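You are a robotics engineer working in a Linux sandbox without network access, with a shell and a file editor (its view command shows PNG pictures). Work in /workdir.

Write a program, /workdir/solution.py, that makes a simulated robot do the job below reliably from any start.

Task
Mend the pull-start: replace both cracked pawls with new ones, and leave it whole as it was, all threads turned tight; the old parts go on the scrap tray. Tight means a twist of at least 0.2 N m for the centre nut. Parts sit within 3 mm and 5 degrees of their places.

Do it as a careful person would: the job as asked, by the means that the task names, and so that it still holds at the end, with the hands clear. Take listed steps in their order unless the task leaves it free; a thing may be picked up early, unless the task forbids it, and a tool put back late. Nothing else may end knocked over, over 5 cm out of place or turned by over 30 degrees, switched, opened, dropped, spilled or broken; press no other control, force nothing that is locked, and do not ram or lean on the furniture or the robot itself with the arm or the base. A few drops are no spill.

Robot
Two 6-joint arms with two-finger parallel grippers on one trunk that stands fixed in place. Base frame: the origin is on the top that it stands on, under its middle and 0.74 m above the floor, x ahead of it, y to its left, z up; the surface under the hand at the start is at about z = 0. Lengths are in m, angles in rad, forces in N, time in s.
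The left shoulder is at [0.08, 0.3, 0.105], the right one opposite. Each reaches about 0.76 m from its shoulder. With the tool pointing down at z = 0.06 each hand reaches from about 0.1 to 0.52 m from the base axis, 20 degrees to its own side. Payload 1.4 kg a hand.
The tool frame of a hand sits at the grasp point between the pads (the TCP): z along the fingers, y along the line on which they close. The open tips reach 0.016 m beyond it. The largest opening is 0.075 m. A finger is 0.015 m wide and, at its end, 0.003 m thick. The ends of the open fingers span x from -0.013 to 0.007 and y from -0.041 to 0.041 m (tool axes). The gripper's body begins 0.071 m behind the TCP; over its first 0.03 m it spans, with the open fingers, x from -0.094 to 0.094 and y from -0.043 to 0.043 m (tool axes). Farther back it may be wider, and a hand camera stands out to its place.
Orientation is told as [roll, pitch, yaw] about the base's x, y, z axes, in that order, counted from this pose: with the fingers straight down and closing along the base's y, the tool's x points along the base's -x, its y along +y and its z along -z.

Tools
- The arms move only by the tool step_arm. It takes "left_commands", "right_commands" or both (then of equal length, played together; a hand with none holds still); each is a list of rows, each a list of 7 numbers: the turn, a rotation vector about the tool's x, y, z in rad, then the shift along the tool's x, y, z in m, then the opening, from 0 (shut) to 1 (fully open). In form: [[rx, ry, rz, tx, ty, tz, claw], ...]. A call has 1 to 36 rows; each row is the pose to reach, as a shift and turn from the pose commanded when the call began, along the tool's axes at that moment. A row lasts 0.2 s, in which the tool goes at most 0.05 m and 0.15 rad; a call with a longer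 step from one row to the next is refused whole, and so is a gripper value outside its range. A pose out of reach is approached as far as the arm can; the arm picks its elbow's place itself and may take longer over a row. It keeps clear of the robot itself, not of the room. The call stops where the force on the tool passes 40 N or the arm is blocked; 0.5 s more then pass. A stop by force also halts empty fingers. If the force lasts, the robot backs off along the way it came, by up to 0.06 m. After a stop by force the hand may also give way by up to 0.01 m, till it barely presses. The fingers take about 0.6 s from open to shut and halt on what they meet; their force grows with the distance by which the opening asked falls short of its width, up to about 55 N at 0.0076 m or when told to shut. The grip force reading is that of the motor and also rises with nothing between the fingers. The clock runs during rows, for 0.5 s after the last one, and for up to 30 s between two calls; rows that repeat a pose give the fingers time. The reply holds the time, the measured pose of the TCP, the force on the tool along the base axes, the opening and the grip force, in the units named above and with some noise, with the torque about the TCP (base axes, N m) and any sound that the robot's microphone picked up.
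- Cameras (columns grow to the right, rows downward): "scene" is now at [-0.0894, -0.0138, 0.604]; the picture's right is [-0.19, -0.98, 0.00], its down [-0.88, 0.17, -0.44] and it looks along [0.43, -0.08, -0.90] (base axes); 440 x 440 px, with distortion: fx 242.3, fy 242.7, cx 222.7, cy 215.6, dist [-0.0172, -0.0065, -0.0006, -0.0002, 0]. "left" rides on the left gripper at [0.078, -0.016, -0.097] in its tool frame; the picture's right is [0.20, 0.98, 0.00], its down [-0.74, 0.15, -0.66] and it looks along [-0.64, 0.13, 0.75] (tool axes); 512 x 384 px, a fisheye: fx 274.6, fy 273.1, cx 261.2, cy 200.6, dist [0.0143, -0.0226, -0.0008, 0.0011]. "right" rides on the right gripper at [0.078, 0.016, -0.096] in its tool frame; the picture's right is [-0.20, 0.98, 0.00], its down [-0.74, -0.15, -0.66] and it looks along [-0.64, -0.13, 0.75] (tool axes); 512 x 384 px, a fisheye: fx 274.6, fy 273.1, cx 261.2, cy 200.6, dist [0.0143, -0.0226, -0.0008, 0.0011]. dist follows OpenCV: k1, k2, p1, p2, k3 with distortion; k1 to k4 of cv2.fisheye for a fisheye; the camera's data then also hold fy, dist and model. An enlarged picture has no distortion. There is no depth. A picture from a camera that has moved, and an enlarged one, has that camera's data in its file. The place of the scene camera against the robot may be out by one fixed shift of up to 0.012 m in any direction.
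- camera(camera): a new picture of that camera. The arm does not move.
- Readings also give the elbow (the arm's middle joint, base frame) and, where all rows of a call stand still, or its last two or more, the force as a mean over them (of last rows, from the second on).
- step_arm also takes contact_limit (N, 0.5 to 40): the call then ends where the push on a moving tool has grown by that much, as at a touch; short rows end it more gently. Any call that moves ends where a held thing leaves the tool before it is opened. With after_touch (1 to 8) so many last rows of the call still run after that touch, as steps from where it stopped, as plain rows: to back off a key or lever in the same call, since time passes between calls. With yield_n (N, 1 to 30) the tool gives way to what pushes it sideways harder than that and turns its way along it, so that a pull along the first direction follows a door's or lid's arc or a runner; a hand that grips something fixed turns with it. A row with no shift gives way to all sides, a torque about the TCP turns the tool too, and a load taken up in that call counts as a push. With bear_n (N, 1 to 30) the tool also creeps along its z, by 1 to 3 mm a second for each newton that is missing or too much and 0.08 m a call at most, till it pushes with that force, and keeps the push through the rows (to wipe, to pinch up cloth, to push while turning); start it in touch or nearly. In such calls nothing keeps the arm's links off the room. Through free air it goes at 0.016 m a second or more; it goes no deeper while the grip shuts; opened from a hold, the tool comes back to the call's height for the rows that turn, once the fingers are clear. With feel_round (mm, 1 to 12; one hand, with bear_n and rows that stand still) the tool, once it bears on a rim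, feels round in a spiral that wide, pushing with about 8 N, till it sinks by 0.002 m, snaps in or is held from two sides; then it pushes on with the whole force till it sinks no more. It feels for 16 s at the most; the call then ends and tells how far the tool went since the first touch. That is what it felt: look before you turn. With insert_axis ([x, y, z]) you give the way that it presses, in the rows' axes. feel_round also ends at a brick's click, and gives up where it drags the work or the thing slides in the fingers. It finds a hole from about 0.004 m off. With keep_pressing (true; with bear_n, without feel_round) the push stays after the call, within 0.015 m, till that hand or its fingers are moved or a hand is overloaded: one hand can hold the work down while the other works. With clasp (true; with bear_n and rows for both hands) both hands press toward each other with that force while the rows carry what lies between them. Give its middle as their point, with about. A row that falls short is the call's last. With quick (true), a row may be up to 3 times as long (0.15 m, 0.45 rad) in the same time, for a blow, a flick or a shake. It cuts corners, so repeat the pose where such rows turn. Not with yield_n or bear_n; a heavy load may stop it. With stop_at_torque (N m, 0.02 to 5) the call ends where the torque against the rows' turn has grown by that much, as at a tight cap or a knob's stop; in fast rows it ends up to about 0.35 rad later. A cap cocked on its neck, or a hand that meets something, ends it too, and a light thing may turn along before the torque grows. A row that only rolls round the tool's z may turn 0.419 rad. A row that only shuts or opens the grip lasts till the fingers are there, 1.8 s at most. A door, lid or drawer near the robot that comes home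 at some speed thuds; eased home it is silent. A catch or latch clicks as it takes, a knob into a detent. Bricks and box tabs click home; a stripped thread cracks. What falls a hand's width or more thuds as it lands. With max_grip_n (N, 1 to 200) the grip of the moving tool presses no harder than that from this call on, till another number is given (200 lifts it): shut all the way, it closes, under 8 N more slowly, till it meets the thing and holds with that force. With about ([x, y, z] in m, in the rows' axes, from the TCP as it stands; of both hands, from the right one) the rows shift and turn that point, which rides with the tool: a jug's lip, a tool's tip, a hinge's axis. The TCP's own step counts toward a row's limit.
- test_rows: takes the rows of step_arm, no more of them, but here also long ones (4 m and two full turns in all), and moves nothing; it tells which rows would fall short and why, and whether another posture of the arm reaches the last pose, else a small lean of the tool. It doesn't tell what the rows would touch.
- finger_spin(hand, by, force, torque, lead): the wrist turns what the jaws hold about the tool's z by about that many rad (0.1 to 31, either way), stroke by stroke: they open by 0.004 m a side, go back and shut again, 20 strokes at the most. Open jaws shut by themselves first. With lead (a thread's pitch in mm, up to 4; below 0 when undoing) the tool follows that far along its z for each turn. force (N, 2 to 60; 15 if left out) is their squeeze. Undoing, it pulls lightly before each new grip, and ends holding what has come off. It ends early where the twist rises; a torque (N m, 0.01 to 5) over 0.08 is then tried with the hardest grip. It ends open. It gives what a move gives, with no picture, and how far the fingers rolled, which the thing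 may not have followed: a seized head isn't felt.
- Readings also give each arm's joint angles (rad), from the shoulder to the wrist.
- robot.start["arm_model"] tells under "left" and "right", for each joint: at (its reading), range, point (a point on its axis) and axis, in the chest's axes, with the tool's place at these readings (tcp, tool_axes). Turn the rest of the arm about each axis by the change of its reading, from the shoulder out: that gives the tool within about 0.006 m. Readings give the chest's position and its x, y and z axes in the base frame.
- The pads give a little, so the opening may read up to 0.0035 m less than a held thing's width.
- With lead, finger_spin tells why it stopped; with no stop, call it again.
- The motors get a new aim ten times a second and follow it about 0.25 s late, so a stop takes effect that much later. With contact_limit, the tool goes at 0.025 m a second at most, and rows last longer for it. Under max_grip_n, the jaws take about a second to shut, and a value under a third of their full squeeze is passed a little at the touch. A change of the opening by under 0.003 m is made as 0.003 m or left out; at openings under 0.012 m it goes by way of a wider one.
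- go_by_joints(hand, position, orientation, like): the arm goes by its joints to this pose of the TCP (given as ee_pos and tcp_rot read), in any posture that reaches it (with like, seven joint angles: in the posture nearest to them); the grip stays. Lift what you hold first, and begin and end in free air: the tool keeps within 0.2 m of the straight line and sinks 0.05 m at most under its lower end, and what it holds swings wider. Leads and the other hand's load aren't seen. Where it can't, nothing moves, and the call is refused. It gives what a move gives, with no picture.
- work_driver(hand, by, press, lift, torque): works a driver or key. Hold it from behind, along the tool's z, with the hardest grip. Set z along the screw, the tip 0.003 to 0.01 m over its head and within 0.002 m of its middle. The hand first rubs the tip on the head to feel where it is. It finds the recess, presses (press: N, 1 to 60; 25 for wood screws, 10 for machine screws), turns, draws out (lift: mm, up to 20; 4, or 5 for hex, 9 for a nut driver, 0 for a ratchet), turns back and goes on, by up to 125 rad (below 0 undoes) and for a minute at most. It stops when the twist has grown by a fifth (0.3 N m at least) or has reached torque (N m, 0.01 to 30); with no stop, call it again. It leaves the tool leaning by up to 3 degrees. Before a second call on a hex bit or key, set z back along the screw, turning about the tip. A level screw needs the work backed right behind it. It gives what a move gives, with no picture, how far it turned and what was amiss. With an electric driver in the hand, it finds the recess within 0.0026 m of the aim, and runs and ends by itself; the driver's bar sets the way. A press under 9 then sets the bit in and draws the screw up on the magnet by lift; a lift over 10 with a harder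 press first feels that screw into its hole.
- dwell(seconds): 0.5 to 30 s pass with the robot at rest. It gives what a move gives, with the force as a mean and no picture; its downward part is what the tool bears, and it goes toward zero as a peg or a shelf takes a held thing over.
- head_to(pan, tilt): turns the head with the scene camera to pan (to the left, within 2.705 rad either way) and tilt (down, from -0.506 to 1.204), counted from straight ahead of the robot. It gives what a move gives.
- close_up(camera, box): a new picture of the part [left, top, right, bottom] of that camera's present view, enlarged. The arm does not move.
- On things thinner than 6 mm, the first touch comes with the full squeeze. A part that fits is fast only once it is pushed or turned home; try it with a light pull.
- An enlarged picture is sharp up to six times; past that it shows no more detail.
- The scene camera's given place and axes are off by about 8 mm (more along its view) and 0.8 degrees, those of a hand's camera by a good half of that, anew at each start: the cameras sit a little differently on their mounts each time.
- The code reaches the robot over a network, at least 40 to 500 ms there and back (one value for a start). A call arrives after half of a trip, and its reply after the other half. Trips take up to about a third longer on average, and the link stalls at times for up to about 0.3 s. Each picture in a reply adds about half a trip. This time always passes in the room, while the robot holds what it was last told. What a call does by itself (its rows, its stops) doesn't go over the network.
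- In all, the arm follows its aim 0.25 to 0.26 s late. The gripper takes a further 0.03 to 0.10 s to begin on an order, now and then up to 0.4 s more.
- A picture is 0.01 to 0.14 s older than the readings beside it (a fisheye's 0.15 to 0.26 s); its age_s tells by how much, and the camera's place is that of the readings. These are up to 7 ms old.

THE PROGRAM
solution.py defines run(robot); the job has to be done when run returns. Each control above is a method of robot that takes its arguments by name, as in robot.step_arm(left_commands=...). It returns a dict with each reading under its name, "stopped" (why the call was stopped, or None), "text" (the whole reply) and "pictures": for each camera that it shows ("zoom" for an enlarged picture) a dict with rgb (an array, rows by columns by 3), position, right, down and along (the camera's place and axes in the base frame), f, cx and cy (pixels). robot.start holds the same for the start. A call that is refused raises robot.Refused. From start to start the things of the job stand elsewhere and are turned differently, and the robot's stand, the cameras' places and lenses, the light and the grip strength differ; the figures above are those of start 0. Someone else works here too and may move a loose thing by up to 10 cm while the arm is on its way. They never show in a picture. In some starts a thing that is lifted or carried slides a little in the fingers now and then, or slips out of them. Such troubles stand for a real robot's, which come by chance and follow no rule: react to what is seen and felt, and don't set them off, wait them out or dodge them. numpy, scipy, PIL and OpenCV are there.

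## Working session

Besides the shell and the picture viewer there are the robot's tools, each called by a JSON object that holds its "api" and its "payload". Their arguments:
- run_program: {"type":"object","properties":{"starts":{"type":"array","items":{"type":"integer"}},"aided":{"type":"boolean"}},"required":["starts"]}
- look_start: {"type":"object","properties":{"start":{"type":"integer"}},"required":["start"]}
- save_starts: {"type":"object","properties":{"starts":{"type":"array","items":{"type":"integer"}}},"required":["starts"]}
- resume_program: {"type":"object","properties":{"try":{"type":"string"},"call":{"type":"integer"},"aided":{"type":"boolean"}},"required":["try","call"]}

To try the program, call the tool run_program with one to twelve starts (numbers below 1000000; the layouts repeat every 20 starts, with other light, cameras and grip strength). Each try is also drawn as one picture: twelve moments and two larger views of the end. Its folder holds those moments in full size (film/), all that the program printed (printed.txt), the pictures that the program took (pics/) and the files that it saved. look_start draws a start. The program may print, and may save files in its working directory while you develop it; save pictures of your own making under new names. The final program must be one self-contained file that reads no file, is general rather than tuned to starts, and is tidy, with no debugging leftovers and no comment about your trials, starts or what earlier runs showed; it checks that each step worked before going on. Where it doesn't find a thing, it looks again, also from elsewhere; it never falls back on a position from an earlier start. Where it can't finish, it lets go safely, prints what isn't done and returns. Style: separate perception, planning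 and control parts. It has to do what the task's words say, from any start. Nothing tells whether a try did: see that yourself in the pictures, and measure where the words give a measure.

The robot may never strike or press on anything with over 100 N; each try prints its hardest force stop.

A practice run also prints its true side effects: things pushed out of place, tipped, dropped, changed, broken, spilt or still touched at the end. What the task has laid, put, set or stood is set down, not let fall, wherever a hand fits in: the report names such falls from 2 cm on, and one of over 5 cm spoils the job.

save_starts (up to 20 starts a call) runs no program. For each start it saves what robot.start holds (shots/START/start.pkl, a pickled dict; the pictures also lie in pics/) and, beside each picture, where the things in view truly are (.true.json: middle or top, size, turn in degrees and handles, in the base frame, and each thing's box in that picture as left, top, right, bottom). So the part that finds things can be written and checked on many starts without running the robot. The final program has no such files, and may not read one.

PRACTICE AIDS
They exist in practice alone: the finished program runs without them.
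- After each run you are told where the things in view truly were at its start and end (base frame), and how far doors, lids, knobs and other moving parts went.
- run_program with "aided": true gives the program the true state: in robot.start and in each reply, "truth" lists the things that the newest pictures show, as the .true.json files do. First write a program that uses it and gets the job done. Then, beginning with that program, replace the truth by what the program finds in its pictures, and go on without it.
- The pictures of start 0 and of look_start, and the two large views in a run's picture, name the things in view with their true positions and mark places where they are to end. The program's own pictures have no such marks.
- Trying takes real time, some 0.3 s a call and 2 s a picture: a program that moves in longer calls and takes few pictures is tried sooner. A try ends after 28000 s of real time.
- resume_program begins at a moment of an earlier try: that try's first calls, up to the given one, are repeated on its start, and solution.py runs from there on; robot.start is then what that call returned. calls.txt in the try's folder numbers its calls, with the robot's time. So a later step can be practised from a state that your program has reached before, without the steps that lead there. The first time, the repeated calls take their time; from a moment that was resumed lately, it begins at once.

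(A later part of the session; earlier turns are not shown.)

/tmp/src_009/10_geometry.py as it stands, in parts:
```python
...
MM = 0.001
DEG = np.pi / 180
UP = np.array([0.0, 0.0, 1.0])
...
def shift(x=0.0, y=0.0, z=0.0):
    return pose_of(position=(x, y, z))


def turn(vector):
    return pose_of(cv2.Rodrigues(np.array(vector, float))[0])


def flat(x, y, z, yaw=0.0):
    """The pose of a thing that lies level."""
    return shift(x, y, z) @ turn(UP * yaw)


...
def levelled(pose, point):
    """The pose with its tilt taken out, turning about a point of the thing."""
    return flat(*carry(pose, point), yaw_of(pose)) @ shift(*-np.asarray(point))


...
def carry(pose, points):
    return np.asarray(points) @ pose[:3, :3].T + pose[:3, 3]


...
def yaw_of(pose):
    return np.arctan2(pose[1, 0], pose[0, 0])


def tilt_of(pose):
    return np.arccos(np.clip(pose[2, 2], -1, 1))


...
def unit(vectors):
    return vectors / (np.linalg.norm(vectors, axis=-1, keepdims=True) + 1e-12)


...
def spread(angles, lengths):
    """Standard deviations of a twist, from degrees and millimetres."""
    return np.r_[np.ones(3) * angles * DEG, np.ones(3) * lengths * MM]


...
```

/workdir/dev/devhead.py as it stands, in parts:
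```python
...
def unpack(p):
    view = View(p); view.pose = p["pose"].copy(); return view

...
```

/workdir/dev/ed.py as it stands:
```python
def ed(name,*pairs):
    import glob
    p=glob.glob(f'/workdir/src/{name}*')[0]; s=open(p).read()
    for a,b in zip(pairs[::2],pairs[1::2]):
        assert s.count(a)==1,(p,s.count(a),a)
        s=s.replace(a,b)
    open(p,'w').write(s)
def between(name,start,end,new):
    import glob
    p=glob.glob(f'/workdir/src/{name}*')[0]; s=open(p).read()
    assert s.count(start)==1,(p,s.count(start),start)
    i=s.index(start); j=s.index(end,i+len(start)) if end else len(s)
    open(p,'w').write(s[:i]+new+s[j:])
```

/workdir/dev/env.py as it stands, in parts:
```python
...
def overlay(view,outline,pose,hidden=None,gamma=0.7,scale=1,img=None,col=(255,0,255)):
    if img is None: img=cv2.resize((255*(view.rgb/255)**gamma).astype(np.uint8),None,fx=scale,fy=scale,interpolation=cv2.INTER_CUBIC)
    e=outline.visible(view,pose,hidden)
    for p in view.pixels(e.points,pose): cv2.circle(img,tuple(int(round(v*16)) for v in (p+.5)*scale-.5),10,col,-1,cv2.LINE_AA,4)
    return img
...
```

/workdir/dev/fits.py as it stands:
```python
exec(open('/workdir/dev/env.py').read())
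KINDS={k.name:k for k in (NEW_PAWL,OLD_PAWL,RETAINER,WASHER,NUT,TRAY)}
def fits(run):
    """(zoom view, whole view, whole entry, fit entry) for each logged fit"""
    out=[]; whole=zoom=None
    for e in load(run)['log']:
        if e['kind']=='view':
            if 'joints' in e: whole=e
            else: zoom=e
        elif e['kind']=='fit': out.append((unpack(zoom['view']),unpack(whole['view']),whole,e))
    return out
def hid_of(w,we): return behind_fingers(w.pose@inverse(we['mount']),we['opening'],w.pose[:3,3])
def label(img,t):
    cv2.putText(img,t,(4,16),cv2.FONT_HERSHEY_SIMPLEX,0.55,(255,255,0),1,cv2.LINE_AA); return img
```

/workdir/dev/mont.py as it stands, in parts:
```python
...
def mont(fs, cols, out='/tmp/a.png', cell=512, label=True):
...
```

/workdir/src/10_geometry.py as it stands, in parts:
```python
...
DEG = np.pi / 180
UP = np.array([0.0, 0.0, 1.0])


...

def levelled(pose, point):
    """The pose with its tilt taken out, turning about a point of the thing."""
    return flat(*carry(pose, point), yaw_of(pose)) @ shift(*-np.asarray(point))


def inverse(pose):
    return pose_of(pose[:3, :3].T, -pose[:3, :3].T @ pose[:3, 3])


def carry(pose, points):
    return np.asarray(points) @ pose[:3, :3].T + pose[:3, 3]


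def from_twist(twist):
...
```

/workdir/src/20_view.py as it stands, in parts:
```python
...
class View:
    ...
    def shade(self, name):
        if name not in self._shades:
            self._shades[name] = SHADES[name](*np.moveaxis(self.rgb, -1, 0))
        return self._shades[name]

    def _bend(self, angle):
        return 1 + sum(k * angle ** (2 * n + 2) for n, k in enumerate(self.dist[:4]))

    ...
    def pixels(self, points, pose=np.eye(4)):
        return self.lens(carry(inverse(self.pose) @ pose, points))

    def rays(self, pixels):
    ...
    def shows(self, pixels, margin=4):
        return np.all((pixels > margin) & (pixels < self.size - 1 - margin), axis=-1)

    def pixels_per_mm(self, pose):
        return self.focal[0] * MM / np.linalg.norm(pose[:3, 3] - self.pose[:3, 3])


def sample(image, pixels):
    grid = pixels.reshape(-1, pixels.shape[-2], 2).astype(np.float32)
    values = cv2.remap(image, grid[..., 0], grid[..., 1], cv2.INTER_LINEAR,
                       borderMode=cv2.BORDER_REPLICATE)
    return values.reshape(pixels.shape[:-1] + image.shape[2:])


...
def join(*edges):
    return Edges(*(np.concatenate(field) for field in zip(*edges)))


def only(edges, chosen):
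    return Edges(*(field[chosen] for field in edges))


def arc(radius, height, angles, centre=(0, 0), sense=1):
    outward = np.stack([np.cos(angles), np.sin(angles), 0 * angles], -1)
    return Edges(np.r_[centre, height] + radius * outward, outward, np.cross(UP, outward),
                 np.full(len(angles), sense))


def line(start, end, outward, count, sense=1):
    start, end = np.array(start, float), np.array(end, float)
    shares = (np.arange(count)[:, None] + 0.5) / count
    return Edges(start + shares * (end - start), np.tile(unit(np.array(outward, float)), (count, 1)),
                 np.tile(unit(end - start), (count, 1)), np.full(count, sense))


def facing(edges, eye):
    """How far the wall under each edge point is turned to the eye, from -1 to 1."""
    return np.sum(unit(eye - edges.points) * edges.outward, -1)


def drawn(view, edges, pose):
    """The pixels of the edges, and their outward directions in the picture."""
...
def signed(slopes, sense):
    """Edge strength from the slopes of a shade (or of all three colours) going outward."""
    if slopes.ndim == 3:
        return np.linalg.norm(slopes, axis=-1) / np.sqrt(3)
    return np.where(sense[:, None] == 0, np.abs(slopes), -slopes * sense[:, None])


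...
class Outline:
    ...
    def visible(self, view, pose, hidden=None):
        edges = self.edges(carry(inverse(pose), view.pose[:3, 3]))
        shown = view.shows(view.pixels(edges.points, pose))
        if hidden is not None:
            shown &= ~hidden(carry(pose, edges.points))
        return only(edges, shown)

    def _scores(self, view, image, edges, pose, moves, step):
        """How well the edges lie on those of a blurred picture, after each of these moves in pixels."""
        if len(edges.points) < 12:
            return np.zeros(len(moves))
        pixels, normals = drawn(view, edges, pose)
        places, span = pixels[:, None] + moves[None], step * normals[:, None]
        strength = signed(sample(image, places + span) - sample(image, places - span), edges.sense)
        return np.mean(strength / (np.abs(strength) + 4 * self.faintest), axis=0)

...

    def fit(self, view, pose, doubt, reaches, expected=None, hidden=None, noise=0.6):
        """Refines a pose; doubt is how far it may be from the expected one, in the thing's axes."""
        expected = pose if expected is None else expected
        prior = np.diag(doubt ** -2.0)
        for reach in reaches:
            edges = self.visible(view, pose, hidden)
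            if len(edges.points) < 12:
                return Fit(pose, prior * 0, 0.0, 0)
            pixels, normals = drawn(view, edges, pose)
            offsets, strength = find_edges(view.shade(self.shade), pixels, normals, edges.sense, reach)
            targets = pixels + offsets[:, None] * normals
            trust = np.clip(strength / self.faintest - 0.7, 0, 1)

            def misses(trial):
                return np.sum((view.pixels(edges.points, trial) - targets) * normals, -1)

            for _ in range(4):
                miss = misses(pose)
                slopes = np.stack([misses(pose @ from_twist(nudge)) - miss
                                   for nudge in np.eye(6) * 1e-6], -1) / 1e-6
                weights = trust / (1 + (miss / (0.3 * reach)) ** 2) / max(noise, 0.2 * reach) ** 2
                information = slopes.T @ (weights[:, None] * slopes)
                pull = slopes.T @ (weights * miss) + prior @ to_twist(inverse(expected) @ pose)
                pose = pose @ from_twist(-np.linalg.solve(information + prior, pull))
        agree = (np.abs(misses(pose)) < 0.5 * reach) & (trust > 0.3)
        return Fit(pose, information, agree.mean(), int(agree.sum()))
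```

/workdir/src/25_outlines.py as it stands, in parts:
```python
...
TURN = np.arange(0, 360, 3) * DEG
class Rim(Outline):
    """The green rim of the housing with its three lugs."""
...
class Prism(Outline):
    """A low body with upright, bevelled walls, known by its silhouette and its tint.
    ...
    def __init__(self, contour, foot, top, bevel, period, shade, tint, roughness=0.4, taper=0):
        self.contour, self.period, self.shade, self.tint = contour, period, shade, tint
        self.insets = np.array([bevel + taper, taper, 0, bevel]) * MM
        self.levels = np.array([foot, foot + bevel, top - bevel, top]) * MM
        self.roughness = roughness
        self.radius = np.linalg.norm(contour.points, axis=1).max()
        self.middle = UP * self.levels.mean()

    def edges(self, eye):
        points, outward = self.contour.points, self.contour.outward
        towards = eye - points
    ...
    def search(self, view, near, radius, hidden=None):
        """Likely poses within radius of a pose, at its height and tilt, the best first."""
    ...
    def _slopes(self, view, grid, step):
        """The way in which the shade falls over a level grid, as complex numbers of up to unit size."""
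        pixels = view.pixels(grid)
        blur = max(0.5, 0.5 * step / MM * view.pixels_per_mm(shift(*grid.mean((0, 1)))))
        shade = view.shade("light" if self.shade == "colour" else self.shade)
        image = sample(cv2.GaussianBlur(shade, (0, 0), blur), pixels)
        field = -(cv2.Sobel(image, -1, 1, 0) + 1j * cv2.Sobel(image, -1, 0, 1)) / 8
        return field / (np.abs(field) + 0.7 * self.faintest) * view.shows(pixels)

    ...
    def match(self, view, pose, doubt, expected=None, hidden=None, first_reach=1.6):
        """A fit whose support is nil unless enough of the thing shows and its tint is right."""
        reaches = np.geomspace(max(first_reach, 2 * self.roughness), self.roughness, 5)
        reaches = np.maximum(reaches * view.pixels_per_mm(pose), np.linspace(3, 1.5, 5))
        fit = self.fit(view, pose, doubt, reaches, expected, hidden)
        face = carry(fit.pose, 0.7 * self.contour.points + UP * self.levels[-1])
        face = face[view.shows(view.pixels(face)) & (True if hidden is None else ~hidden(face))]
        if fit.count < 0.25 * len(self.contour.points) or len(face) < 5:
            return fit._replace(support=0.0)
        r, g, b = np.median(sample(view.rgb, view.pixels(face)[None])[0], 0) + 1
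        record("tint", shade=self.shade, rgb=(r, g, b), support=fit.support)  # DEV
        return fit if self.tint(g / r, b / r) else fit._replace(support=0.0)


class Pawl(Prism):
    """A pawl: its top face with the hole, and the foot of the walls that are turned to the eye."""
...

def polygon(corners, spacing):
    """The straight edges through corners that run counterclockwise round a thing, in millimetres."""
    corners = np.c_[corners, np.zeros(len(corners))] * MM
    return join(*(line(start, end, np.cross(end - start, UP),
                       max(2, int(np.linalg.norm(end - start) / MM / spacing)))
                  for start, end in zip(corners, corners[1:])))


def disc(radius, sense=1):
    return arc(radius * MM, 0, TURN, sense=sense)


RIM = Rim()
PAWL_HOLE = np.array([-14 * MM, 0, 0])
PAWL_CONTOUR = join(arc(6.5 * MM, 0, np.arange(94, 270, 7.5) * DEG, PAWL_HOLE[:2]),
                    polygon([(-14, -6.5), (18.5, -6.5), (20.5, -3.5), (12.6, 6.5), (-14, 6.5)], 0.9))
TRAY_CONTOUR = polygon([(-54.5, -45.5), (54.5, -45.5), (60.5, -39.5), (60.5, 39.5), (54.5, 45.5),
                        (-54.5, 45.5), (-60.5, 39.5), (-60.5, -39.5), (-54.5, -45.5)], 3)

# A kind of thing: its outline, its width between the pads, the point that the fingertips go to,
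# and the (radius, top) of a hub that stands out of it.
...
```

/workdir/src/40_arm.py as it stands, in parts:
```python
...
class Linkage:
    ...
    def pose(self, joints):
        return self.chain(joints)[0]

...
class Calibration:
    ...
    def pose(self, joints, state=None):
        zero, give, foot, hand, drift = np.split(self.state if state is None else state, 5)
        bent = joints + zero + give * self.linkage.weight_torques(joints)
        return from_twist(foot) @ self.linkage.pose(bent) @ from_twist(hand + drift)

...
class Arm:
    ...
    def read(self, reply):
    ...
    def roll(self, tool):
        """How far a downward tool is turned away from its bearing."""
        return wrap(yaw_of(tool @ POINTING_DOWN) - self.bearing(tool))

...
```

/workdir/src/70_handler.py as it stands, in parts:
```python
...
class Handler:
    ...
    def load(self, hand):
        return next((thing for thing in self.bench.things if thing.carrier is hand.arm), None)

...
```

View /tmp/a.png

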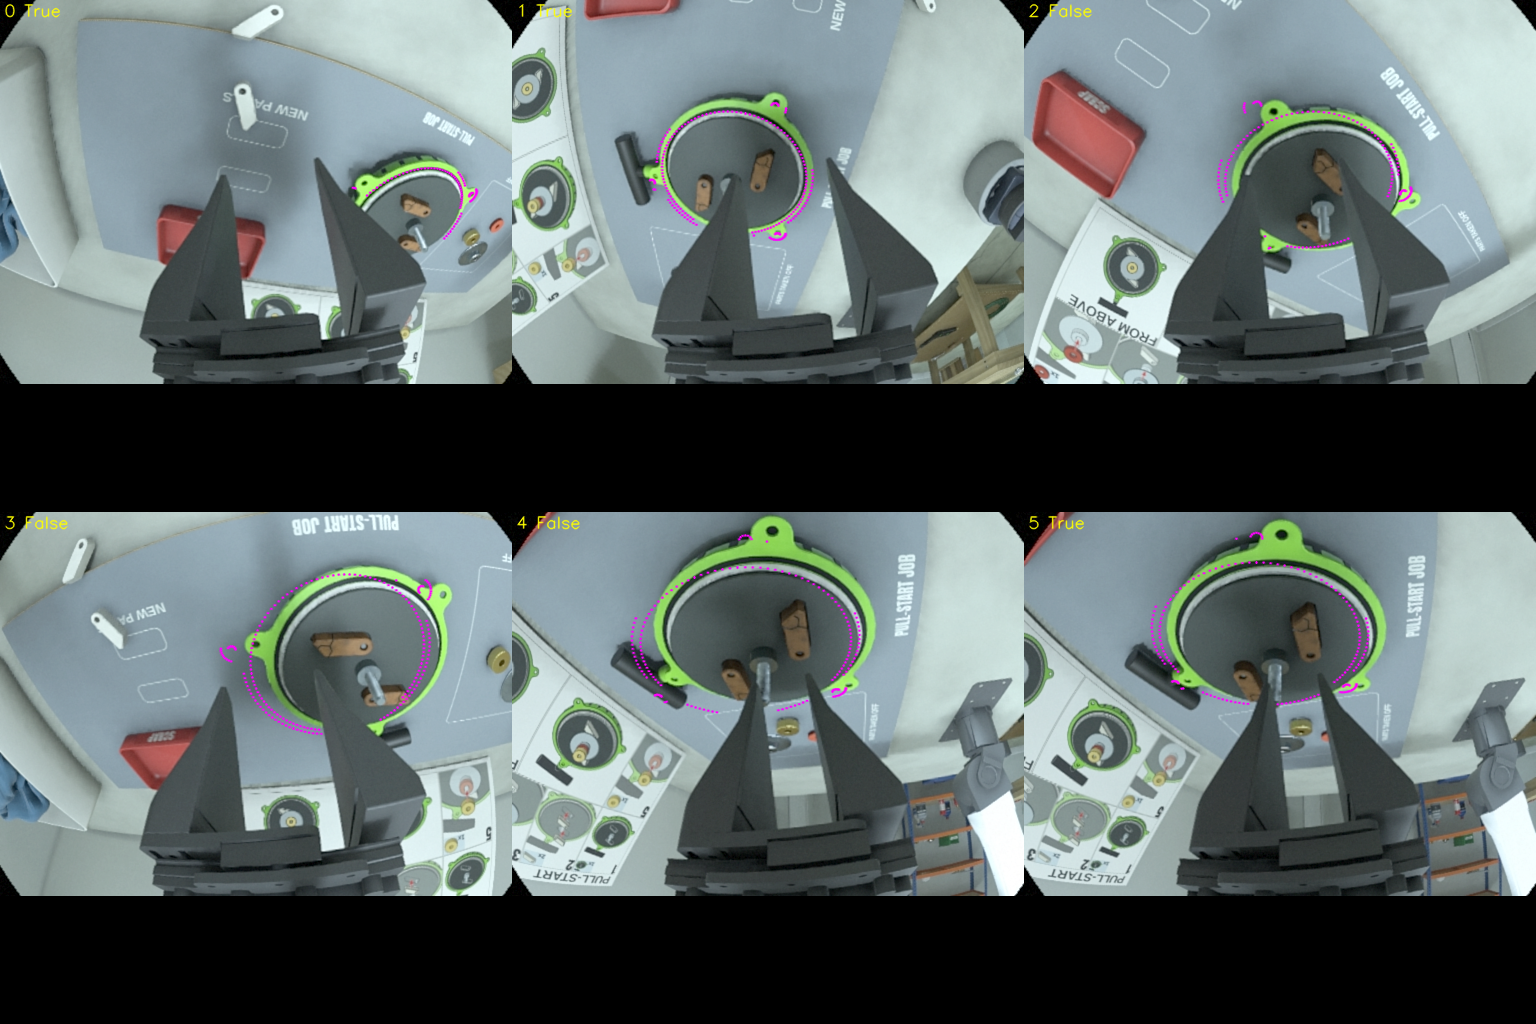

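```bash
cd /workdir && for d in runs/012_start*; do echo -n "${d##*_}: "; awk '/^fingers/{f=f" "$NF; p=4; next} /^rim/&&p>0{if(f!=""){printf "\n   F%s |",f; f=""}; p--; z=$NF; gsub(/\]/,"",z); if(z==""){z=$(NF-1)}; printf " %s/%s/%s",$4,$5,z}' $d/notes.txt; echo; done | cut -c1-150; cat runs/012_start*/notes.txt | awk '/^rim/ && $4>=50 && $5>=0.6 {b=int($5*20)/20; h[b]++} END{for(k in h) print k,h[k]}' | sort -n | tr '\n' ';'
```

```text
start22: 
   F 1.0 0.91 | 86/0.82/-10.54 223/1.0/3.46 219/1.0/-1.16 226/1.0/0.42
   F 0.86 0.74 0.91 0.82 | 95/0.83/-8.74 70/0.91/3.93 37/0.76/-1.74 108/0.88/0.13
start23: 
   F 0.8 0.76 | 126/0.89/-8.48 214/1.0/2.49 218/1.0/-0.67 224/1.0/0.72
   F 0.83 0.75 0.8 0.77 | 85/0.82/-4.02 180/0.98/2.48 125/1.0/-0.3 186/1.0/0.01
start24: 
   F 0.89 0.78 | 128/0.92/-6.95 213/1.0/1.41 219/1.0/-0.35 230/1.0/1.32
   F 0.89 0.74 0.84 0.74 0.96 0.85 | 78/0.96/28.56 124/0.66/-37. 35/0.27/0.94 11/0.06/-5.99
start25: 
   F 0.91 0.83 | 125/0.89/-6.09 225/0.99/0.65 228/1.0/-0.66 221/1.0/1.62
   F 0.85 0.72 0.8 0.66 0.96 0.86 | 88/0.8/-6.98 191/1.0/5.27 168/0.99/0.04 203/1.0/-0.3
start26: 
   F 0.9 0.76 | 114/0.86/-6.62 220/1.0/1.06 223/1.0/-0.53 237/1.0/0.87
   F 0.86 0.78 | 125/0.93/-5.53 165/0.99/2.14 79/0.98/-0.44 169/1.0/-0.36
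start27: 
   F 0.92 0.81 | 122/0.97/-4.97 224/1.0/0.17 223/1.0/-0.23 226/1.0/0.93
start28: 
   F 0.96 0.86 | 107/0.88/-5.85 215/1.0/-1.18 217/1.0/-0.45 236/1.0/0.57
   F 0.79 0.71 0.9 0.74 0.87 0.79 | 89/0.74/-6.89 173/1.0/1.67 87/0.98/-0.38 173/1.0/0.74
start29: 
   F 0.89 0.76 | 129/0.91/-6.17 216/0.97/-0.49 221/1.0/-0.47 223/1.0/0.66
   F 0.9 0.77 | 108/0.84/-8.1 139/0.94/2.45 63/0.9/1.12 140/0.93/-0.19
start32: 
   F 0.88 0.79 | 112/0.9/-6.15 221/0.98/1.09 224/0.99/-1.56 215/0.95/0.97
   F 0.8 0.75 0.88 0.76 | 96/0.85/-9.99 67/0.86/3.29 51/0.8/-0.43 114/0.84/1.62
start36: 
   F 0.9 0.83 | 114/0.86/-6.05 214/0.99/1.11 218/1.0/-1.11 227/1.0/1.17
   F 0.85 0.75 0.92 0.79 | 92/0.84/-0.41 152/0.99/-2.8 68/0.94/-0.23 162/0.98/-0.88
start37: 
   F 0.9 0.8 | 131/0.97/-5.99 212/0.99/3.18 223/1.0/-0.91 228/1.0/1.37
   F 0.89 0.75 0.84 0.72 0.95 0.85 | 100/0.82/-5.79 177/1.0/0.22 98/1.0/0.19 179/1.0/0.27
start38: 
   F 0.95 0.8 | 111/0.92/-5.63 214/1.0/1.89 223/0.99/-0.85 232/1.0/0.82
   F 0.86 0.77 | 128/0.88/-5.89 74/0.84/1.57 31/0.67/-0.3 109/0.89/-0.15
0.6 1;0.65 1;0.7 1;0.75 7;0.8 22;0.85 53;0.9 114;0.95 153;1 316;
```

```bash
cd /workdir && ls runs | tr '\n' ' ' | cut -c1-900; echo; grep -H "slipped" runs/*/printed.txt | cut -c1-110; python3 - <<'E'
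import pickle
L=pickle.load(open('/workdir/runs/012_start24/log.pkl','rb'))['log']
T=[e for e in L if e['kind']=='truth']
print(len(T)); 
for t in T[-1]['truth']: print({k:v for k,v in t.items() if k!='box'})
E
```

```text
002_start1 003_start1 004_start1 005_start1 005_start2 005_start3 006_start1 007_start2 007_start3 008_start0 008_start15 008_start2 008_start4 008_start7 008_start9 009_start0 009_start15 009_start2 009_start4 009_start5 009_start9 010_start0 010_start2 010_start3 010_start5 011_start0 011_start2 011_start3 012_start22 012_start23 012_start24 012_start25 012_start26 012_start27 012_start28 012_start29 012_start32 012_start36 012_start37 012_start38 

runs/012_start22/printed.txt:The retainer slipped out of the left hand.
runs/012_start24/printed.txt:The washer slipped out of the left hand.
548
{'name': 'white pawl', 'centre': [0.346, 0.066, 0.047], 'size': [0.041, 0.013, 0.012], 'yaw': 78.0, 'tilt': 0, 'foot_top_z': [0.041, 0.053]}
{'name': 'white pawl', 'centre': [0.29, 0.035, 0.047], 'size': [0.041, 0.013, 0.012], 'yaw': -102.0, 'tilt': 0, 'foot_top_z': [0.041, 0.053]}
{'name': 'pawl retainer', 'centre': [0.318, 0.05, 0.059], 'size': [0.064, 0.064, 0.012], 'yaw': -93.0, 'tilt': 0, 'foot_top_z': [0.053, 0.065]}
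{'name': 'friction washer', 'centre': [0.32, 0.087, 0.055], 'size': [0.028, 0.027, 0.007], 'yaw': -74.0, 'tilt': 42, 'foot_top_z': [0.04, 0.069]}
{'name': 'centre nut', 'centre': [0.318, 0.05, 0.079], 'size': [0.028, 0.027, 0.014], 'yaw': -30.0, 'tilt': 0, 'foot_top_z': [0.072, 0.086]}
{'name': 'cracked pawl', 'centre': [0.434, -0.186, 0.021], 'size': [0.041, 0.013, 0.012], 'yaw': -149.0, 'tilt': 0, 'foot_top_z': [0.015, 0.027]}
{'name': 'cracked pawl', 'centre': [0.429, -0.13, 0.021], 'size': [0.041, 0.013, 0.012], 'yaw': 45.0, 'tilt': 0, 'foot_top_z': [0.015, 0.027]}
{'name': 'scrap tray', 'centre': [0.425, -0.155, 0.024], 'size': [0.12, 0.09, 0.026], 'yaw': -90.0, 'tilt': 0, 'foot_top_z': [0.011, 0.037]}
{'name': 'blue t-shirt', 'centre': [0.376, -0.467, 0.05], 'corners': [[0.258, -0.513, 0.013], [0.463, -0.553, 0.071], [0.478, -0.371, 0.019], [0.281, -0.386, 0.009]], 'top_z': 0.145, 'own_corners': [[0.419, -0.368, 0.006], [0.4, -0.4, 0.005], [0.336, -0.37, 0.034], [0.351, -0.37, 0.008]], 'lies_open': 0.12, 'neck': [0.355, -0.525, 0.082]}
{'name': 'washing basket', 'centre': [0.37, -0.47, 0.045], 'size': [0.3, 0.23, 0.09], 'yaw': 0.0, 'tilt': 0, 'foot_top_z': [0.0, 0.09]}
{'name': 'pull-start', 'centre': [0.344, 0.052, 0.046], 'size': [0.162, 0.204, 0.071], 'yaw': -87.0, 'tilt': 0, 'foot_top_z': [0.011, 0.082]}
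{'name': 'pull-start job board', 'centre': [0.35, 0.05, 0.005], 'size': [0.72, 0.31, 0.01], 'yaw': -90.0, 'tilt': 0, 'foot_top_z': [0.0, 0.011]}
{'name': 'pull-start leaflet', 'centre': [0.628, 0.088, 0.133], 'size': [0.42, 0.193, 0.265], 'yaw': -92.0, 'tilt': 0, 'foot_top_z': [0.0, 0.265]}
```

```bash
cd /workdir && for s in 28 29 22 25; do echo "start $s"; awk '/== STEP 1 /{p=1} /== STEP 2 /{p=0} p&&/nut at/{sub(/.*housing/,""); printf "%s", $0} p&&/^roll/{sub(/.* F /,"F"); sub(/\] M.*/,"]"); printf " %s\n", $0}' runs/012_start$s/notes.txt | cut -c1-110; echo; done
```

```text
start 28
 [0. 0. 0.] [0. 0. 0.] F[2.3 0.7 1.7]
 [2.34 1.14 1.66] F[ 2.  -0.7  2.8]
 [2.44 1.42 1.48] F[ 1.3 -1.2  1.1]
 [4.33 1.64 0.99] F[-0.6 -0.5  0. ]
 [4.67 1.73 1.34] F[1.1 0.1 2.1]
 [5.47 2.82 1.8 ] F[ 1.9 -0.7  0.1]
 [6.5  3.06 0.94] F[1.5 0.  0.5]
 [6.66 3.09 1.42] F[ 3.7 -0.8  1.2]
 [15.76  6.07  1.89] F[ 1.3 -0.2  1.4]
 [16.43  5.95  2.06] F[ 2.  -0.7  2.8]

start 29
 [0. 0. 0.] [0. 0. 0.] F[2.3 0.  0.8]
 [2.43 1.02 1.17] F[ 1.9 -0.9  1.3]
 [2.32 0.72 1.62] F[ 2.5 -0.5  1.6]
 [5.24 1.28 0.48] F[ 2.1 -0.1  2.8]
 [5.37 1.63 0.63] F[ 2.4 -1.7  1.8]
 [ 7.28  2.02 -0.8 ] F[ 0.8 -0.6  1.4]
 [ 7.46  2.4  -0.83] F[ 2.  -1.2  0.9]
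 [7.79 2.91 0.82] F[ 2.7 -0.3  1.5]
 [7.88 2.72 0.6 ] F[ 3.4 -1.6  0.9]
 [14.71  5.96 -0.25] F[ 2.6 -1.1  1.1]

start 22
 [0. 0. 0.] [0. 0. 0.] F[2.7 1.5 2.1]
 [0.52 0.55 0.91] F[0.3 0.5 1.8]
 [0.92 0.85 0.96] F[ 2.   0.1 -0.4]
 [0.74 0.46 1.15] F[2.2 0.2 2.3]
 [0.96 0.5  1.71] F[1.8 0.4 1.1]
 [0.93 0.76 1.59] F[2.7 0.3 1.7]
 [0.91 0.99 1.48] F[1.  0.  0.2]
 [1.13 0.52 2.25] F[3.1 0.7 0.9]
 [1.03 0.51 2.81] F[ 2.  -0.4  0.7]
 [1.   0.21 2.9 ] F[ 2.4 -0.3  0.8]

start 25
 [0. 0. 0.] [0. 0. 0.] F[ 1.  -1.1  1. ]
 [0.9  0.86 0.26] F[ 2.4 -1.6  1.9]
 [ 1.5   1.4  -0.05] F[ 2.  -1.8  1.3]
 [2.18 1.65 0.64] F[ 1.8 -0.5  1.2]
 [ 2.1   1.6  -0.11] F[ 1.1 -0.1  1.4]
 [2.36 1.81 0.21] F[ 2.2 -1.2  1.3]
 [2.79 2.2  0.73] F[ 2.1 -0.8  1.6]
 [2.72 2.46 1.15] F[ 2.9 -2.2  1.3]
 [ 7.21  4.48 -1.44] F[ 1.3 -1.2  0.8]
 [ 7.69  4.63 -2.03] F[ 2.8 -1.4  1.1]
```

```bash
cd /workdir && cat > /tmp/v.py <<'E'
exec(open('/workdir/dev/fits.py').read())
def crop(v,p,r):
    c=v.pixels(np.array(p)); h=int(r/MM*v.pixels_per_mm(shift(*p)))
    if not v.shows(c,h//2): return None
    im=cv2.getRectSubPix(v.rgb.astype(np.uint8),(2*h,2*h),tuple(map(float,c))); return label(cv2.resize(im,(384,384),interpolation=cv2.INTER_CUBIC),f'{v.pixels_per_mm(shift(*p)):.1f}')
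ims=[]
L=load('012_start27')['log']; T=[e for e in L if e['kind']=='truth'][-1]['truth']
t=[t for t in T if t['tilt']>30][0]; print(t)
V=[e for e in L if e['kind']=='view'][-90:]
c=[(unpack(e['view']).pixels_per_mm(shift(*t['centre'])),i) for i,e in enumerate(V) if crop(unpack(e['view']),t['centre'],0.035) is not None]
for _,i in sorted(c)[::-1][:4]: ims.append(crop(unpack(V[i]['view']),t['centre'],0.035))
L=load('012_start24')['log']; T=[e for e in L if e['kind']=='truth'][-1]['truth']
t=[t for t in T if t.get('tilt',0)>30][0]
i0=[i for i,e in enumerate(L) if e['kind']=='note' and 'HINDERED' in e['text']][0]
V=[e for e in L[i0:] if e['kind']=='view']
cs=[x for x in (crop(unpack(e['view']),t['centre'],0.035) for e in V) if x is not None]; print(len(cs))
ims+=cs[::max(1,len(cs)//8)][:7]+cs[-1:]
mont(ims,4,cell=384)
E
python3 /tmp/v.py
```

```text
Traceback (most recent call last):
  File "/tmp/v.py", line 8, in <module>
    t=[t for t in T if t['tilt']>30][0]; print(t)
                       ~^^^^^^^^
KeyError: 'tilt'
```

View /tmp/a.png

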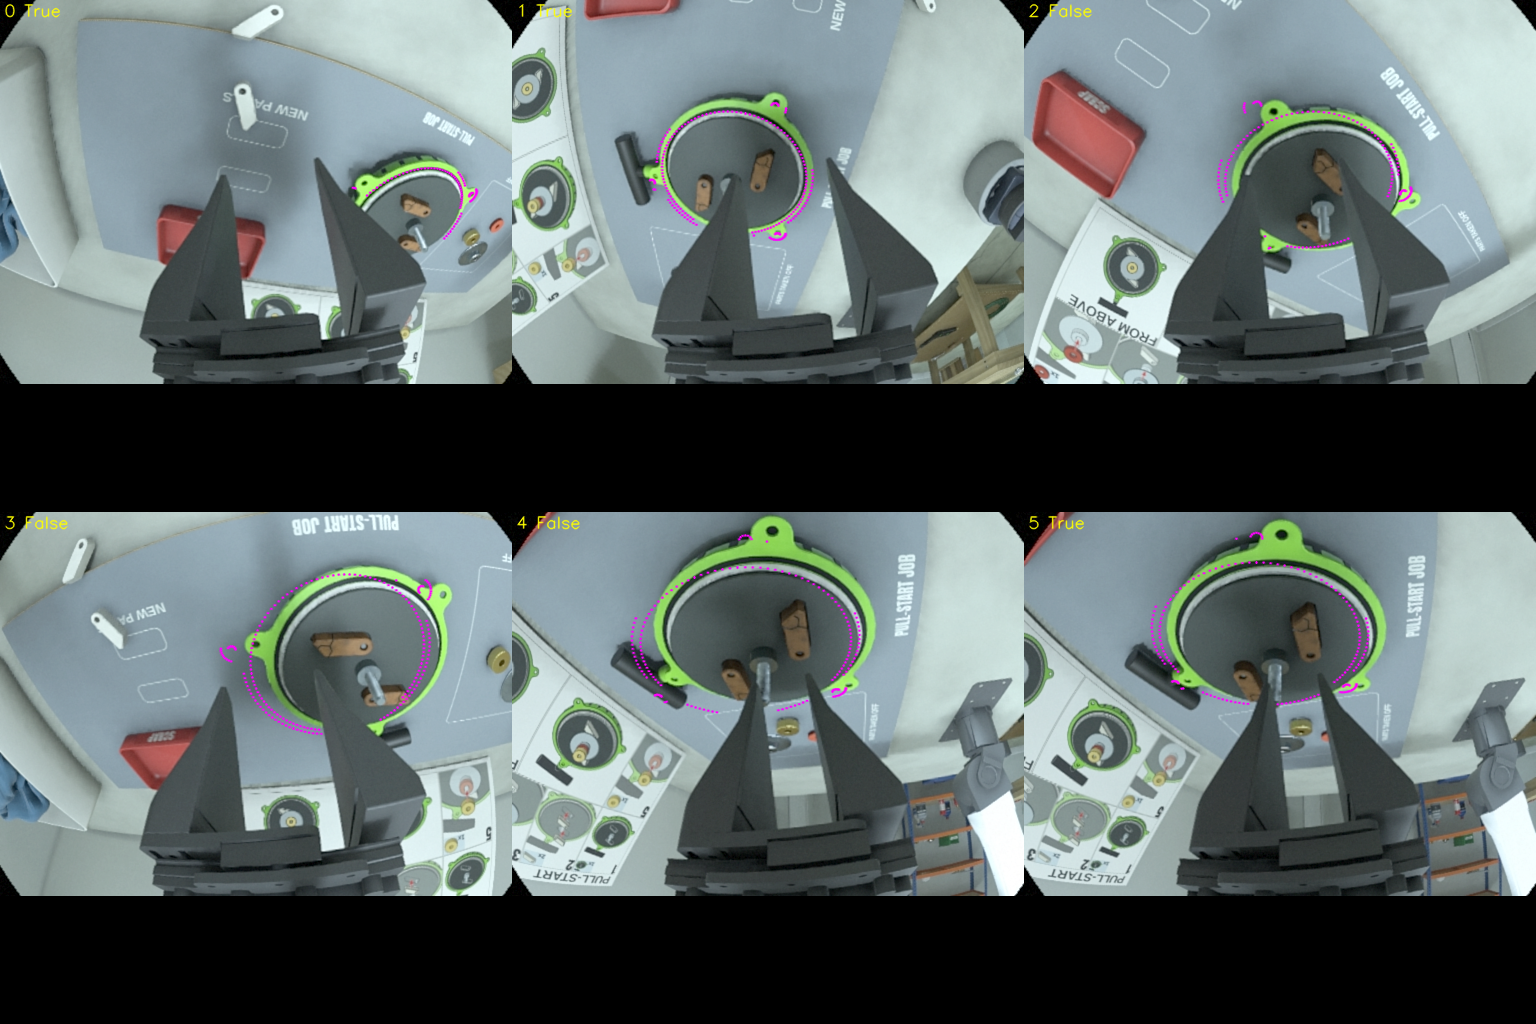

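```bash
cd /workdir && sed -i "s/for t in T if t\['tilt'\]>30\]\[0\]; print(t)/for e in L if e['kind']=='truth' for t in e['truth'] if t.get('tilt',0)>60][-1]; print(t)/" /tmp/v.py && python3 /tmp/v.py
```

```text
{'name': 'white pawl', 'centre': [0.079, -0.037, 0.007], 'size': [0.041, 0.013, 0.012], 'yaw': 89.0, 'tilt': 90, 'foot_top_z': [0.0, 0.013]}
34
```

View /tmp/a.png

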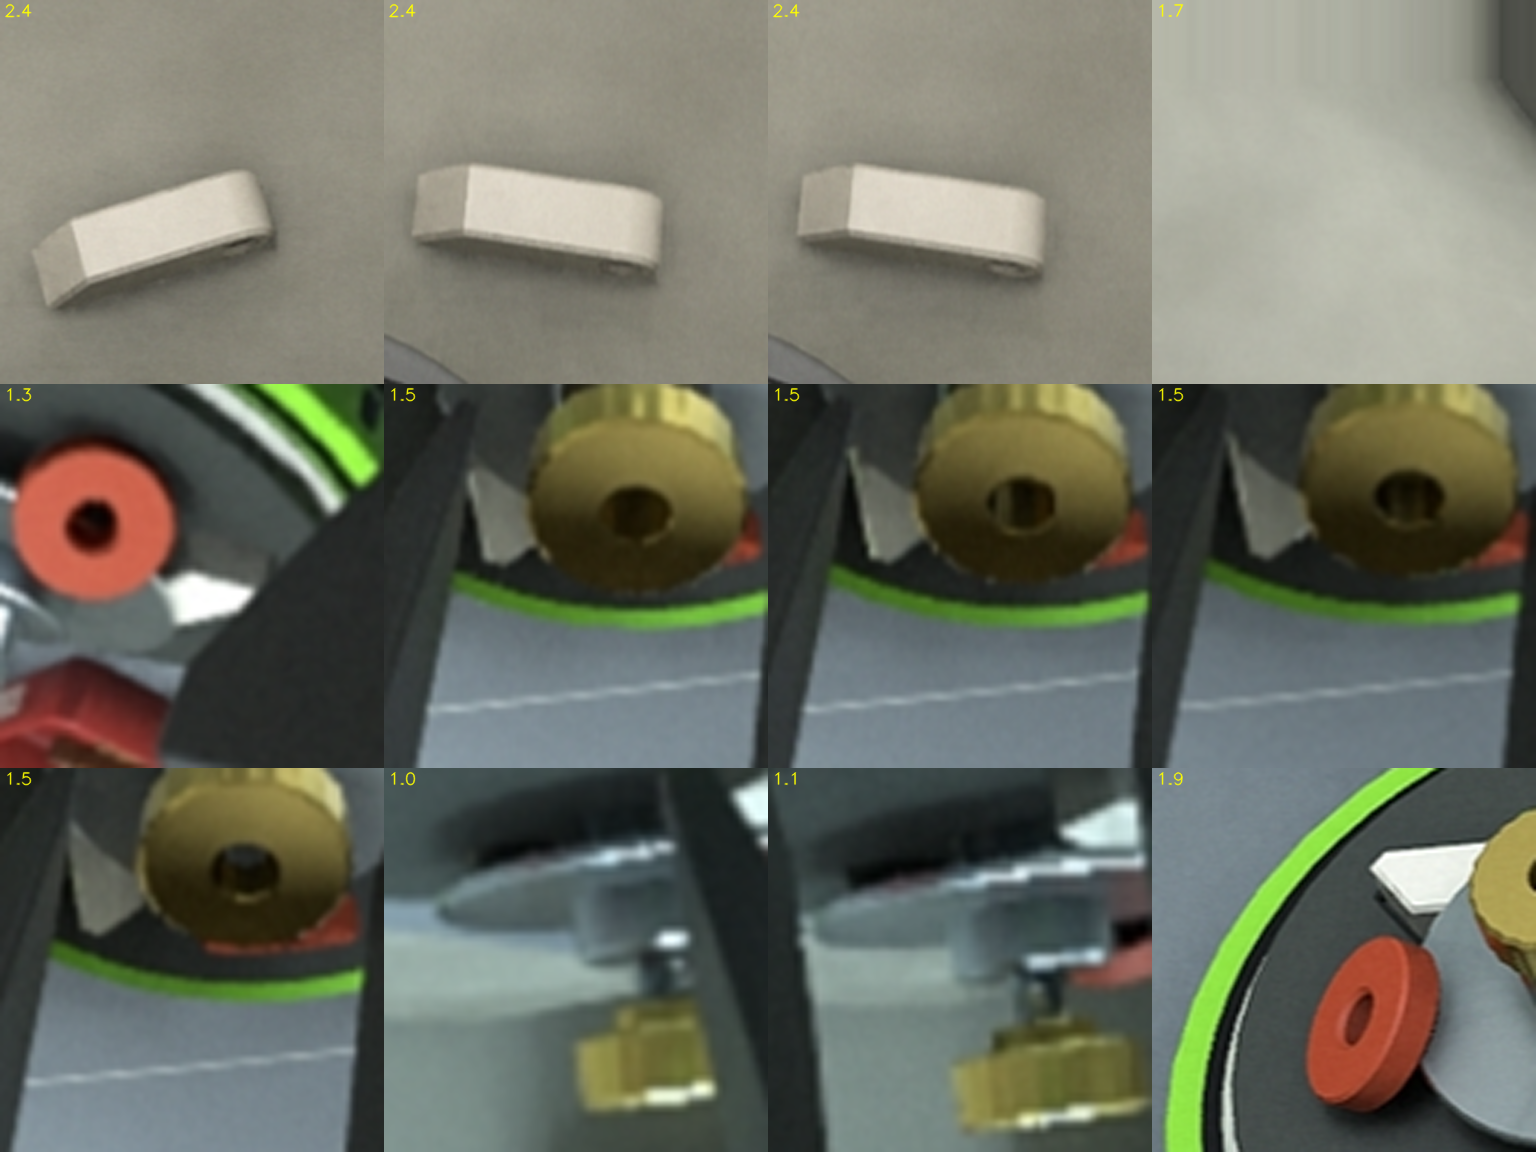

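```bash
cd /workdir && rm -rf /tmp/src_012 && cp -r src /tmp/src_012 && cat > /tmp/e.py <<'E'
exec(open('/workdir/dev/ed.py').read())
# ---- geometry
ed('10','''def levelled(pose, point):
    """The pose with its tilt taken out, turning about a point of the thing."""
    return flat(*carry(pose, point), yaw_of(pose)) @ shift(*-np.asarray(point))
''','''def levelled(pose, point):
    """The pose with its tilt taken out, turning about a point of the thing."""
    return flat(*carry(pose, point), yaw_of(pose)) @ shift(*-np.asarray(point))


def turned_about(point, vector):
    return shift(*point) @ turn(vector) @ shift(*-point)


def turn_between(start, end):
    """The shortest turn from one direction to another."""
    return turn(unit(np.cross(start, end)) * np.arccos(np.clip(start @ end, -1, 1)))
''','''UP = np.array([0.0, 0.0, 1.0])
''','''ALONG, ACROSS, UP = np.eye(3)
''')
# ---- view
ed('20','''    def _bend(self, angle):''','''    def blurred(self, name, width):
        if (name, width) not in self._shades:
            self._shades[name, width] = cv2.GaussianBlur(self.shade(name), (0, 0), width)
        return self._shades[name, width]

    def _bend(self, angle):''')
between('20','    def _scores(self','    def fit(self','''    def scores(self, view, pose, blur, hidden=None, moves=np.zeros((1, 2))):
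        """How well the edges lie on those of the blurred picture, after each of these moves in pixels."""
        edges, image = self.visible(view, pose, hidden), view.blurred(self.shade, blur)
        if len(edges.points) < 12:
            return np.zeros(len(moves))
        pixels, normals = drawn(view, edges, pose)
        places, span = pixels[:, None] + moves[None], blur * normals[:, None]
        strength = signed(sample(image, places + span) - sample(image, places - span), edges.sense)
        return np.mean(strength / (np.abs(strength) + 4 * self.faintest), axis=0)

    def slide(self, view, pose, reach, hidden=None, grain=14):
        """Slides the outline over the picture, by up to reach pixels, to where it fits best."""
        edges = self.visible(view, pose, hidden)
        if len(edges.points) < 12:
            return pose
        step = max(1.0, reach / grain)
        steps = np.arange(-reach, reach + 0.1, step)
        moves = np.stack(np.meshgrid(steps, steps), -1).reshape(-1, 2)
        best = moves[np.argmax(self.scores(view, pose, step, hidden, moves))]
        middle = view.pixels(edges.points, pose).mean(0)
        before, after = view.rays(np.array([middle, middle + best]))
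        distance = np.linalg.norm(carry(pose, edges.points).mean(0) - view.pose[:3, 3])
        return shift(*(distance * (after - before))) @ pose

    def spin(self, view, pose, reach, hidden=None):
        """Turns the outline about its axis, by up to reach, to where it fits best."""
        poses = [pose @ turn(UP * angle) for angle in np.arange(-reach, reach, 2 * DEG)]
        return max(poses, key=lambda trial: self.scores(view, trial, 2, hidden).item())

''')
# ---- outlines
ed('25','''        self.middle = UP * self.levels.mean()
''','''        self.middle = UP * self.levels.mean()
        self.corners = np.vstack([contour.points, contour.points + UP * top * MM])
        self.face = 0.7 * contour.points + UP * top * MM
''','''        face = carry(fit.pose, 0.7 * self.contour.points + UP * self.levels[-1])
''','''        face = carry(fit.pose, self.face)
''','''        shade = view.shade("light" if self.shade == "colour" else self.shade)
        image = sample(cv2.GaussianBlur(shade, (0, 0), blur), pixels)
''','''        image = sample(view.blurred("light" if self.shade == "colour" else self.shade, blur), pixels)
''','''def polygon(corners, spacing):''','''class Wire(Prism):
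    """A prism in any attitude: all of its edges that are in sight, and a ring on its foot or top."""

    def __init__(self, prism, rings):
        inset = prism.insets[-1] / 2
        contour = prism.contour._replace(points=prism.contour.points - inset * prism.contour.outward)
        super().__init__(contour, *(prism.levels[[0, -1]] + [inset, -inset]) / MM, 0, prism.period, "colour",
                         prism.tint, 1.0)
        self.rings, self.face = rings, 0.7 * contour.points + self.middle
        self.bent = np.sum(contour.outward * np.roll(contour.outward, 1, 0), -1) < np.cos(25 * DEG)

    def edges(self, eye):
        contour, (foot, top) = self.contour, self.levels[[0, -1]]
        shown, edges = facing(contour, eye - self.middle) > 0, []
        for level, way, ring in zip((foot, top), (-1, 1), self.rings):
            face_on = way * unit(eye - level * UP)[2]
            edges.append(only(contour._replace(points=contour.points + level * UP), shown | (face_on > 0)))
            edges += [ring] * int(face_on > 0.3)
        flanks = (shown != np.roll(shown, 1)) | (shown & self.bent)
        for point, outward in zip((contour.points + np.roll(contour.points, 1, 0))[flanks] / 2, contour.outward[flanks]):
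            edges.append(line(point + foot * UP, point + top * UP, outward, int((top - foot) / MM)))
        edges = join(*edges)
        return edges._replace(sense=0 * edges.sense)

    def attitudes(self, view, level):
        """The ways in which a thing may lie that looks roughly like a level one at this pose."""
        middle = carry(level, self.middle)
        if not self.period:
            turns = [turn((np.cos(way) * ALONG + np.sin(way) * ACROSS) * tilt * DEG)
                     for tilt, step in ((15, 20), (35, 10), (55, 10), (80, 10)) for way in TURN[::step]]
        else:
            across_sight = unit(np.cross(middle - view.pose[:3, 3], level[:3, 0]))
            turns = [turn(across_sight * pitch * DEG) @ flat(0, 0, 0, yaw_of(level) + yaw) @ turn(ALONG * roll)
                     for pitch in (0, 20, -20, 40, -40) for yaw in (0, np.pi) for roll in TURN[::15]]
        return [shift(*middle) @ turned @ shift(*-self.middle) for turned in turns]

    def find(self, view, level, hidden=None):
        """The best fit among those attitudes."""
        scale = view.pixels_per_mm(level)
        poses = [self.slide(view, pose, 7 * scale, hidden, grain=7) for pose in self.attitudes(view, level)]
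        poses.sort(key=lambda pose: -self.scores(view, pose, max(1.0, scale), hidden).item())
        doubt = spread([12, 12, 12 if self.period else 0.1], 6)
        fits = [self.match(view, pose, doubt, hidden=hidden, first_reach=3) for pose in poses[:14]]
        fits = [self.match(view, fit.pose, doubt, hidden=hidden) for fit in sorted(fits, key=self.merit)[-4:]]
        return max(fits, key=self.merit)

    @staticmethod
    def merit(fit):
        """Rates a fit by the edges that it explains, less those that it expects in vain."""
        return fit.count * (3 - 2 / max(fit.support, 0.01))


def polygon(corners, spacing):''')
between('25','''def disc(radius''','RIM = Rim()','''def disc(radius, sense=1):
    return arc(radius * MM, 0, TURN, sense=sense)


def ring(radius, height, centre=(0, 0)):
    return arc(radius * MM, height * MM, TURN[::int(np.ceil(15 / radius))], centre)


''')
between('25','# A kind of thing: its outline',None,'''

class Kind:
    """A kind of thing: how it looks and how it is gripped.  Sizes are given in millimetres.

    The fingertips go to the height tips of a part that lies level.  A hub (radius, top) may stand
    out of it.  Rolled over by same_after, it serves as well as before.
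    """

    def __init__(self, name, outline, rings=None, width=0, tips=0, hub=None, same_after=360 * DEG):
        self.name, self.outline, self.same_after = name, outline, same_after
        self.wire = rings and Wire(outline, rings)
        self.width, self.grip = width * MM, UP * tips * MM
        self.hub = hub and np.array(hub) * MM
        self.core = UP * 0.75 * self.hub[1] if hub else outline.middle


PAWL_RINGS = [ring(2.75, height, PAWL_HOLE[:2]) for height in (0.45, 11.55)]
NEW_PAWL = Kind("new pawl", Pawl("light", lambda g, b: g > 0.85 and b > 0.65, 0.4), PAWL_RINGS, 13, 4)
OLD_PAWL = Kind("cracked pawl", Pawl("brown", lambda g, b: 0.5 < g < 0.9 and b < 0.65, 0.6), PAWL_RINGS, 13, 4,
                same_after=90 * DEG)
RETAINER = Kind("retainer", Prism(disc(32, 0), 1.2, 1.2, 0, 0, "colour", lambda g, b: g > 0.8 and b > 0.65, 0.6),
                [ring(4.5, 0), ring(11.7, 12)], 24, 4.5, hub=(12, 12))
WASHER = Kind("washer", Prism(disc(14), 0, 7, 0.8, 0, "red", lambda g, b: g < 0.6),
              [ring(4.6, 0.3), ring(4.6, 6.7)], 28, 1.5, same_after=180 * DEG)
NUT = Kind("nut", Prism(disc(14), 4, 14, 0.6, 0, "brass", lambda g, b: g > 0.62 and b < 0.7 * g, 0.8),
           [ring(8, 0), ring(4.2, 14)], 28, 3.5)
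TRAY = Kind("scrap tray", Prism(TRAY_CONTOUR, 3, 25.5, 1.5, 180 * DEG, "ruddy", lambda g, b: g < 0.6, 2, taper=3))
''')
E
python3 /tmp/e.py && cat > /tmp/v.py <<'E'
exec(open('/workdir/dev/fits.py').read())
def cropfit(v,wire,fit,r=0.035,hidden=None):
    p=carry(fit.pose,wire.middle); c=v.pixels(p); ppm=v.pixels_per_mm(shift(*p)); s=384/(2*r/MM*ppm)
    im=overlay(v,wire,fit.pose,hidden,scale=s)
    return label(cv2.getRectSubPix(im,(384,384),tuple(map(float,(c+.5)*s))),f'{fit.support:.2f} n{fit.count} tilt {tilt_of(fit.pose)/DEG:.0f} z {p[2]/MM:.0f}')
ims=[]
for run,kind in (('012_start27',NEW_PAWL),('012_start24',WASHER)):
    L=load(run)['log']; t=[t for e in L if e['kind']=='truth' for t in e['truth'] if t.get('tilt',0)>35 and 'leaf' not in t['name']][-1]
    V=[unpack(e['view']) for e in L if e['kind']=='view' and e['name']=='scene']
    V=V[-70:] if kind is NEW_PAWL else V[-2:]
    p=np.array(t['centre'])+([-0.003,0,0] if kind is WASHER else 0)
    V=sorted([v for v in V if v.shows(v.pixels(p),60)],key=lambda v:-v.pixels_per_mm(shift(*p)))
    for v in V[:2]+V[-2:][:len(V)-2]:
        g=kind.outline.search(v,shift(*(p-kind.outline.middle)),0.02)[0]
        t0=time.process_time(); f=kind.wire.find(v,g); n=kind.outline.match(v,g,spread([.2,.2,10],[5,5,.3]))
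        print(run,round(time.process_time()-t0,1),round(n.support,2),round(f.support,2),f.pose[:3,2],carry(f.pose,kind.outline.middle)/MM,t['centre'])
        ims.append(cropfit(v,kind.wire,f))
mont(ims,4,cell=384)
E
python3 /tmp/v.py
```

```text
Traceback (most recent call last):
  File "/tmp/v.py", line 14, in <module>
    g=kind.outline.search(v,shift(*(p-kind.outline.middle)),0.02)[0]
      ~~~~~~~~~~~~~~~~~~~~~~~~~~~~~~~~~~~~~~~~~~~~~~~~~~~~~~~~~~~^^^
IndexError: list index out of range
```

```bash
cd /workdir && sed -i 's/        g=kind.outline.search(v,shift(\*(p-kind.outline.middle)),0.02)\[0\]/        gs=kind.outline.search(v,shift(*(p-kind.outline.middle)),0.03); print(len(gs),v.size,v.pixels(p),round(v.pixels_per_mm(shift(*p)),1))\n        if not gs: continue\n        g=gs[0]/' /tmp/v.py && python3 /tmp/v.py
```

```text
0 [440 440] [ 64.09 341.39] 2.5
3 [440 440] [243.77 200.44] 2.4
012_start27 0.4 0.29 0.96 [ 0.97 -0.    0.26] [ 71.37 -31.32  17.66] [0.079, -0.037, 0.007]
3 [440 440] [ 61.38 296.62] 1.4
012_start27 0.4 0.0 0.24 [-0.2   0.03  0.98] [ 54.92 -19.16   4.66] [0.079, -0.037, 0.007]
5 [440 440] [ 90.3  336.94] 1.4
012_start27 0.4 0.43 0.99 [ 0.97 -0.01  0.26] [ 75.3  -31.24   4.6 ] [0.079, -0.037, 0.007]
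5 [440 440] [128.5  222.56] 1.9
012_start24 0.3 0.0 0.92 [0.07 0.64 0.76] [302.96  82.64  59.4 ] [0.32, 0.087, 0.055]
4 [440 440] [117.11 219.88] 1.9
012_start24 0.3 0.0 0.92 [0.03 0.65 0.76] [298.65  80.78  59.56] [0.32, 0.087, 0.055]
```

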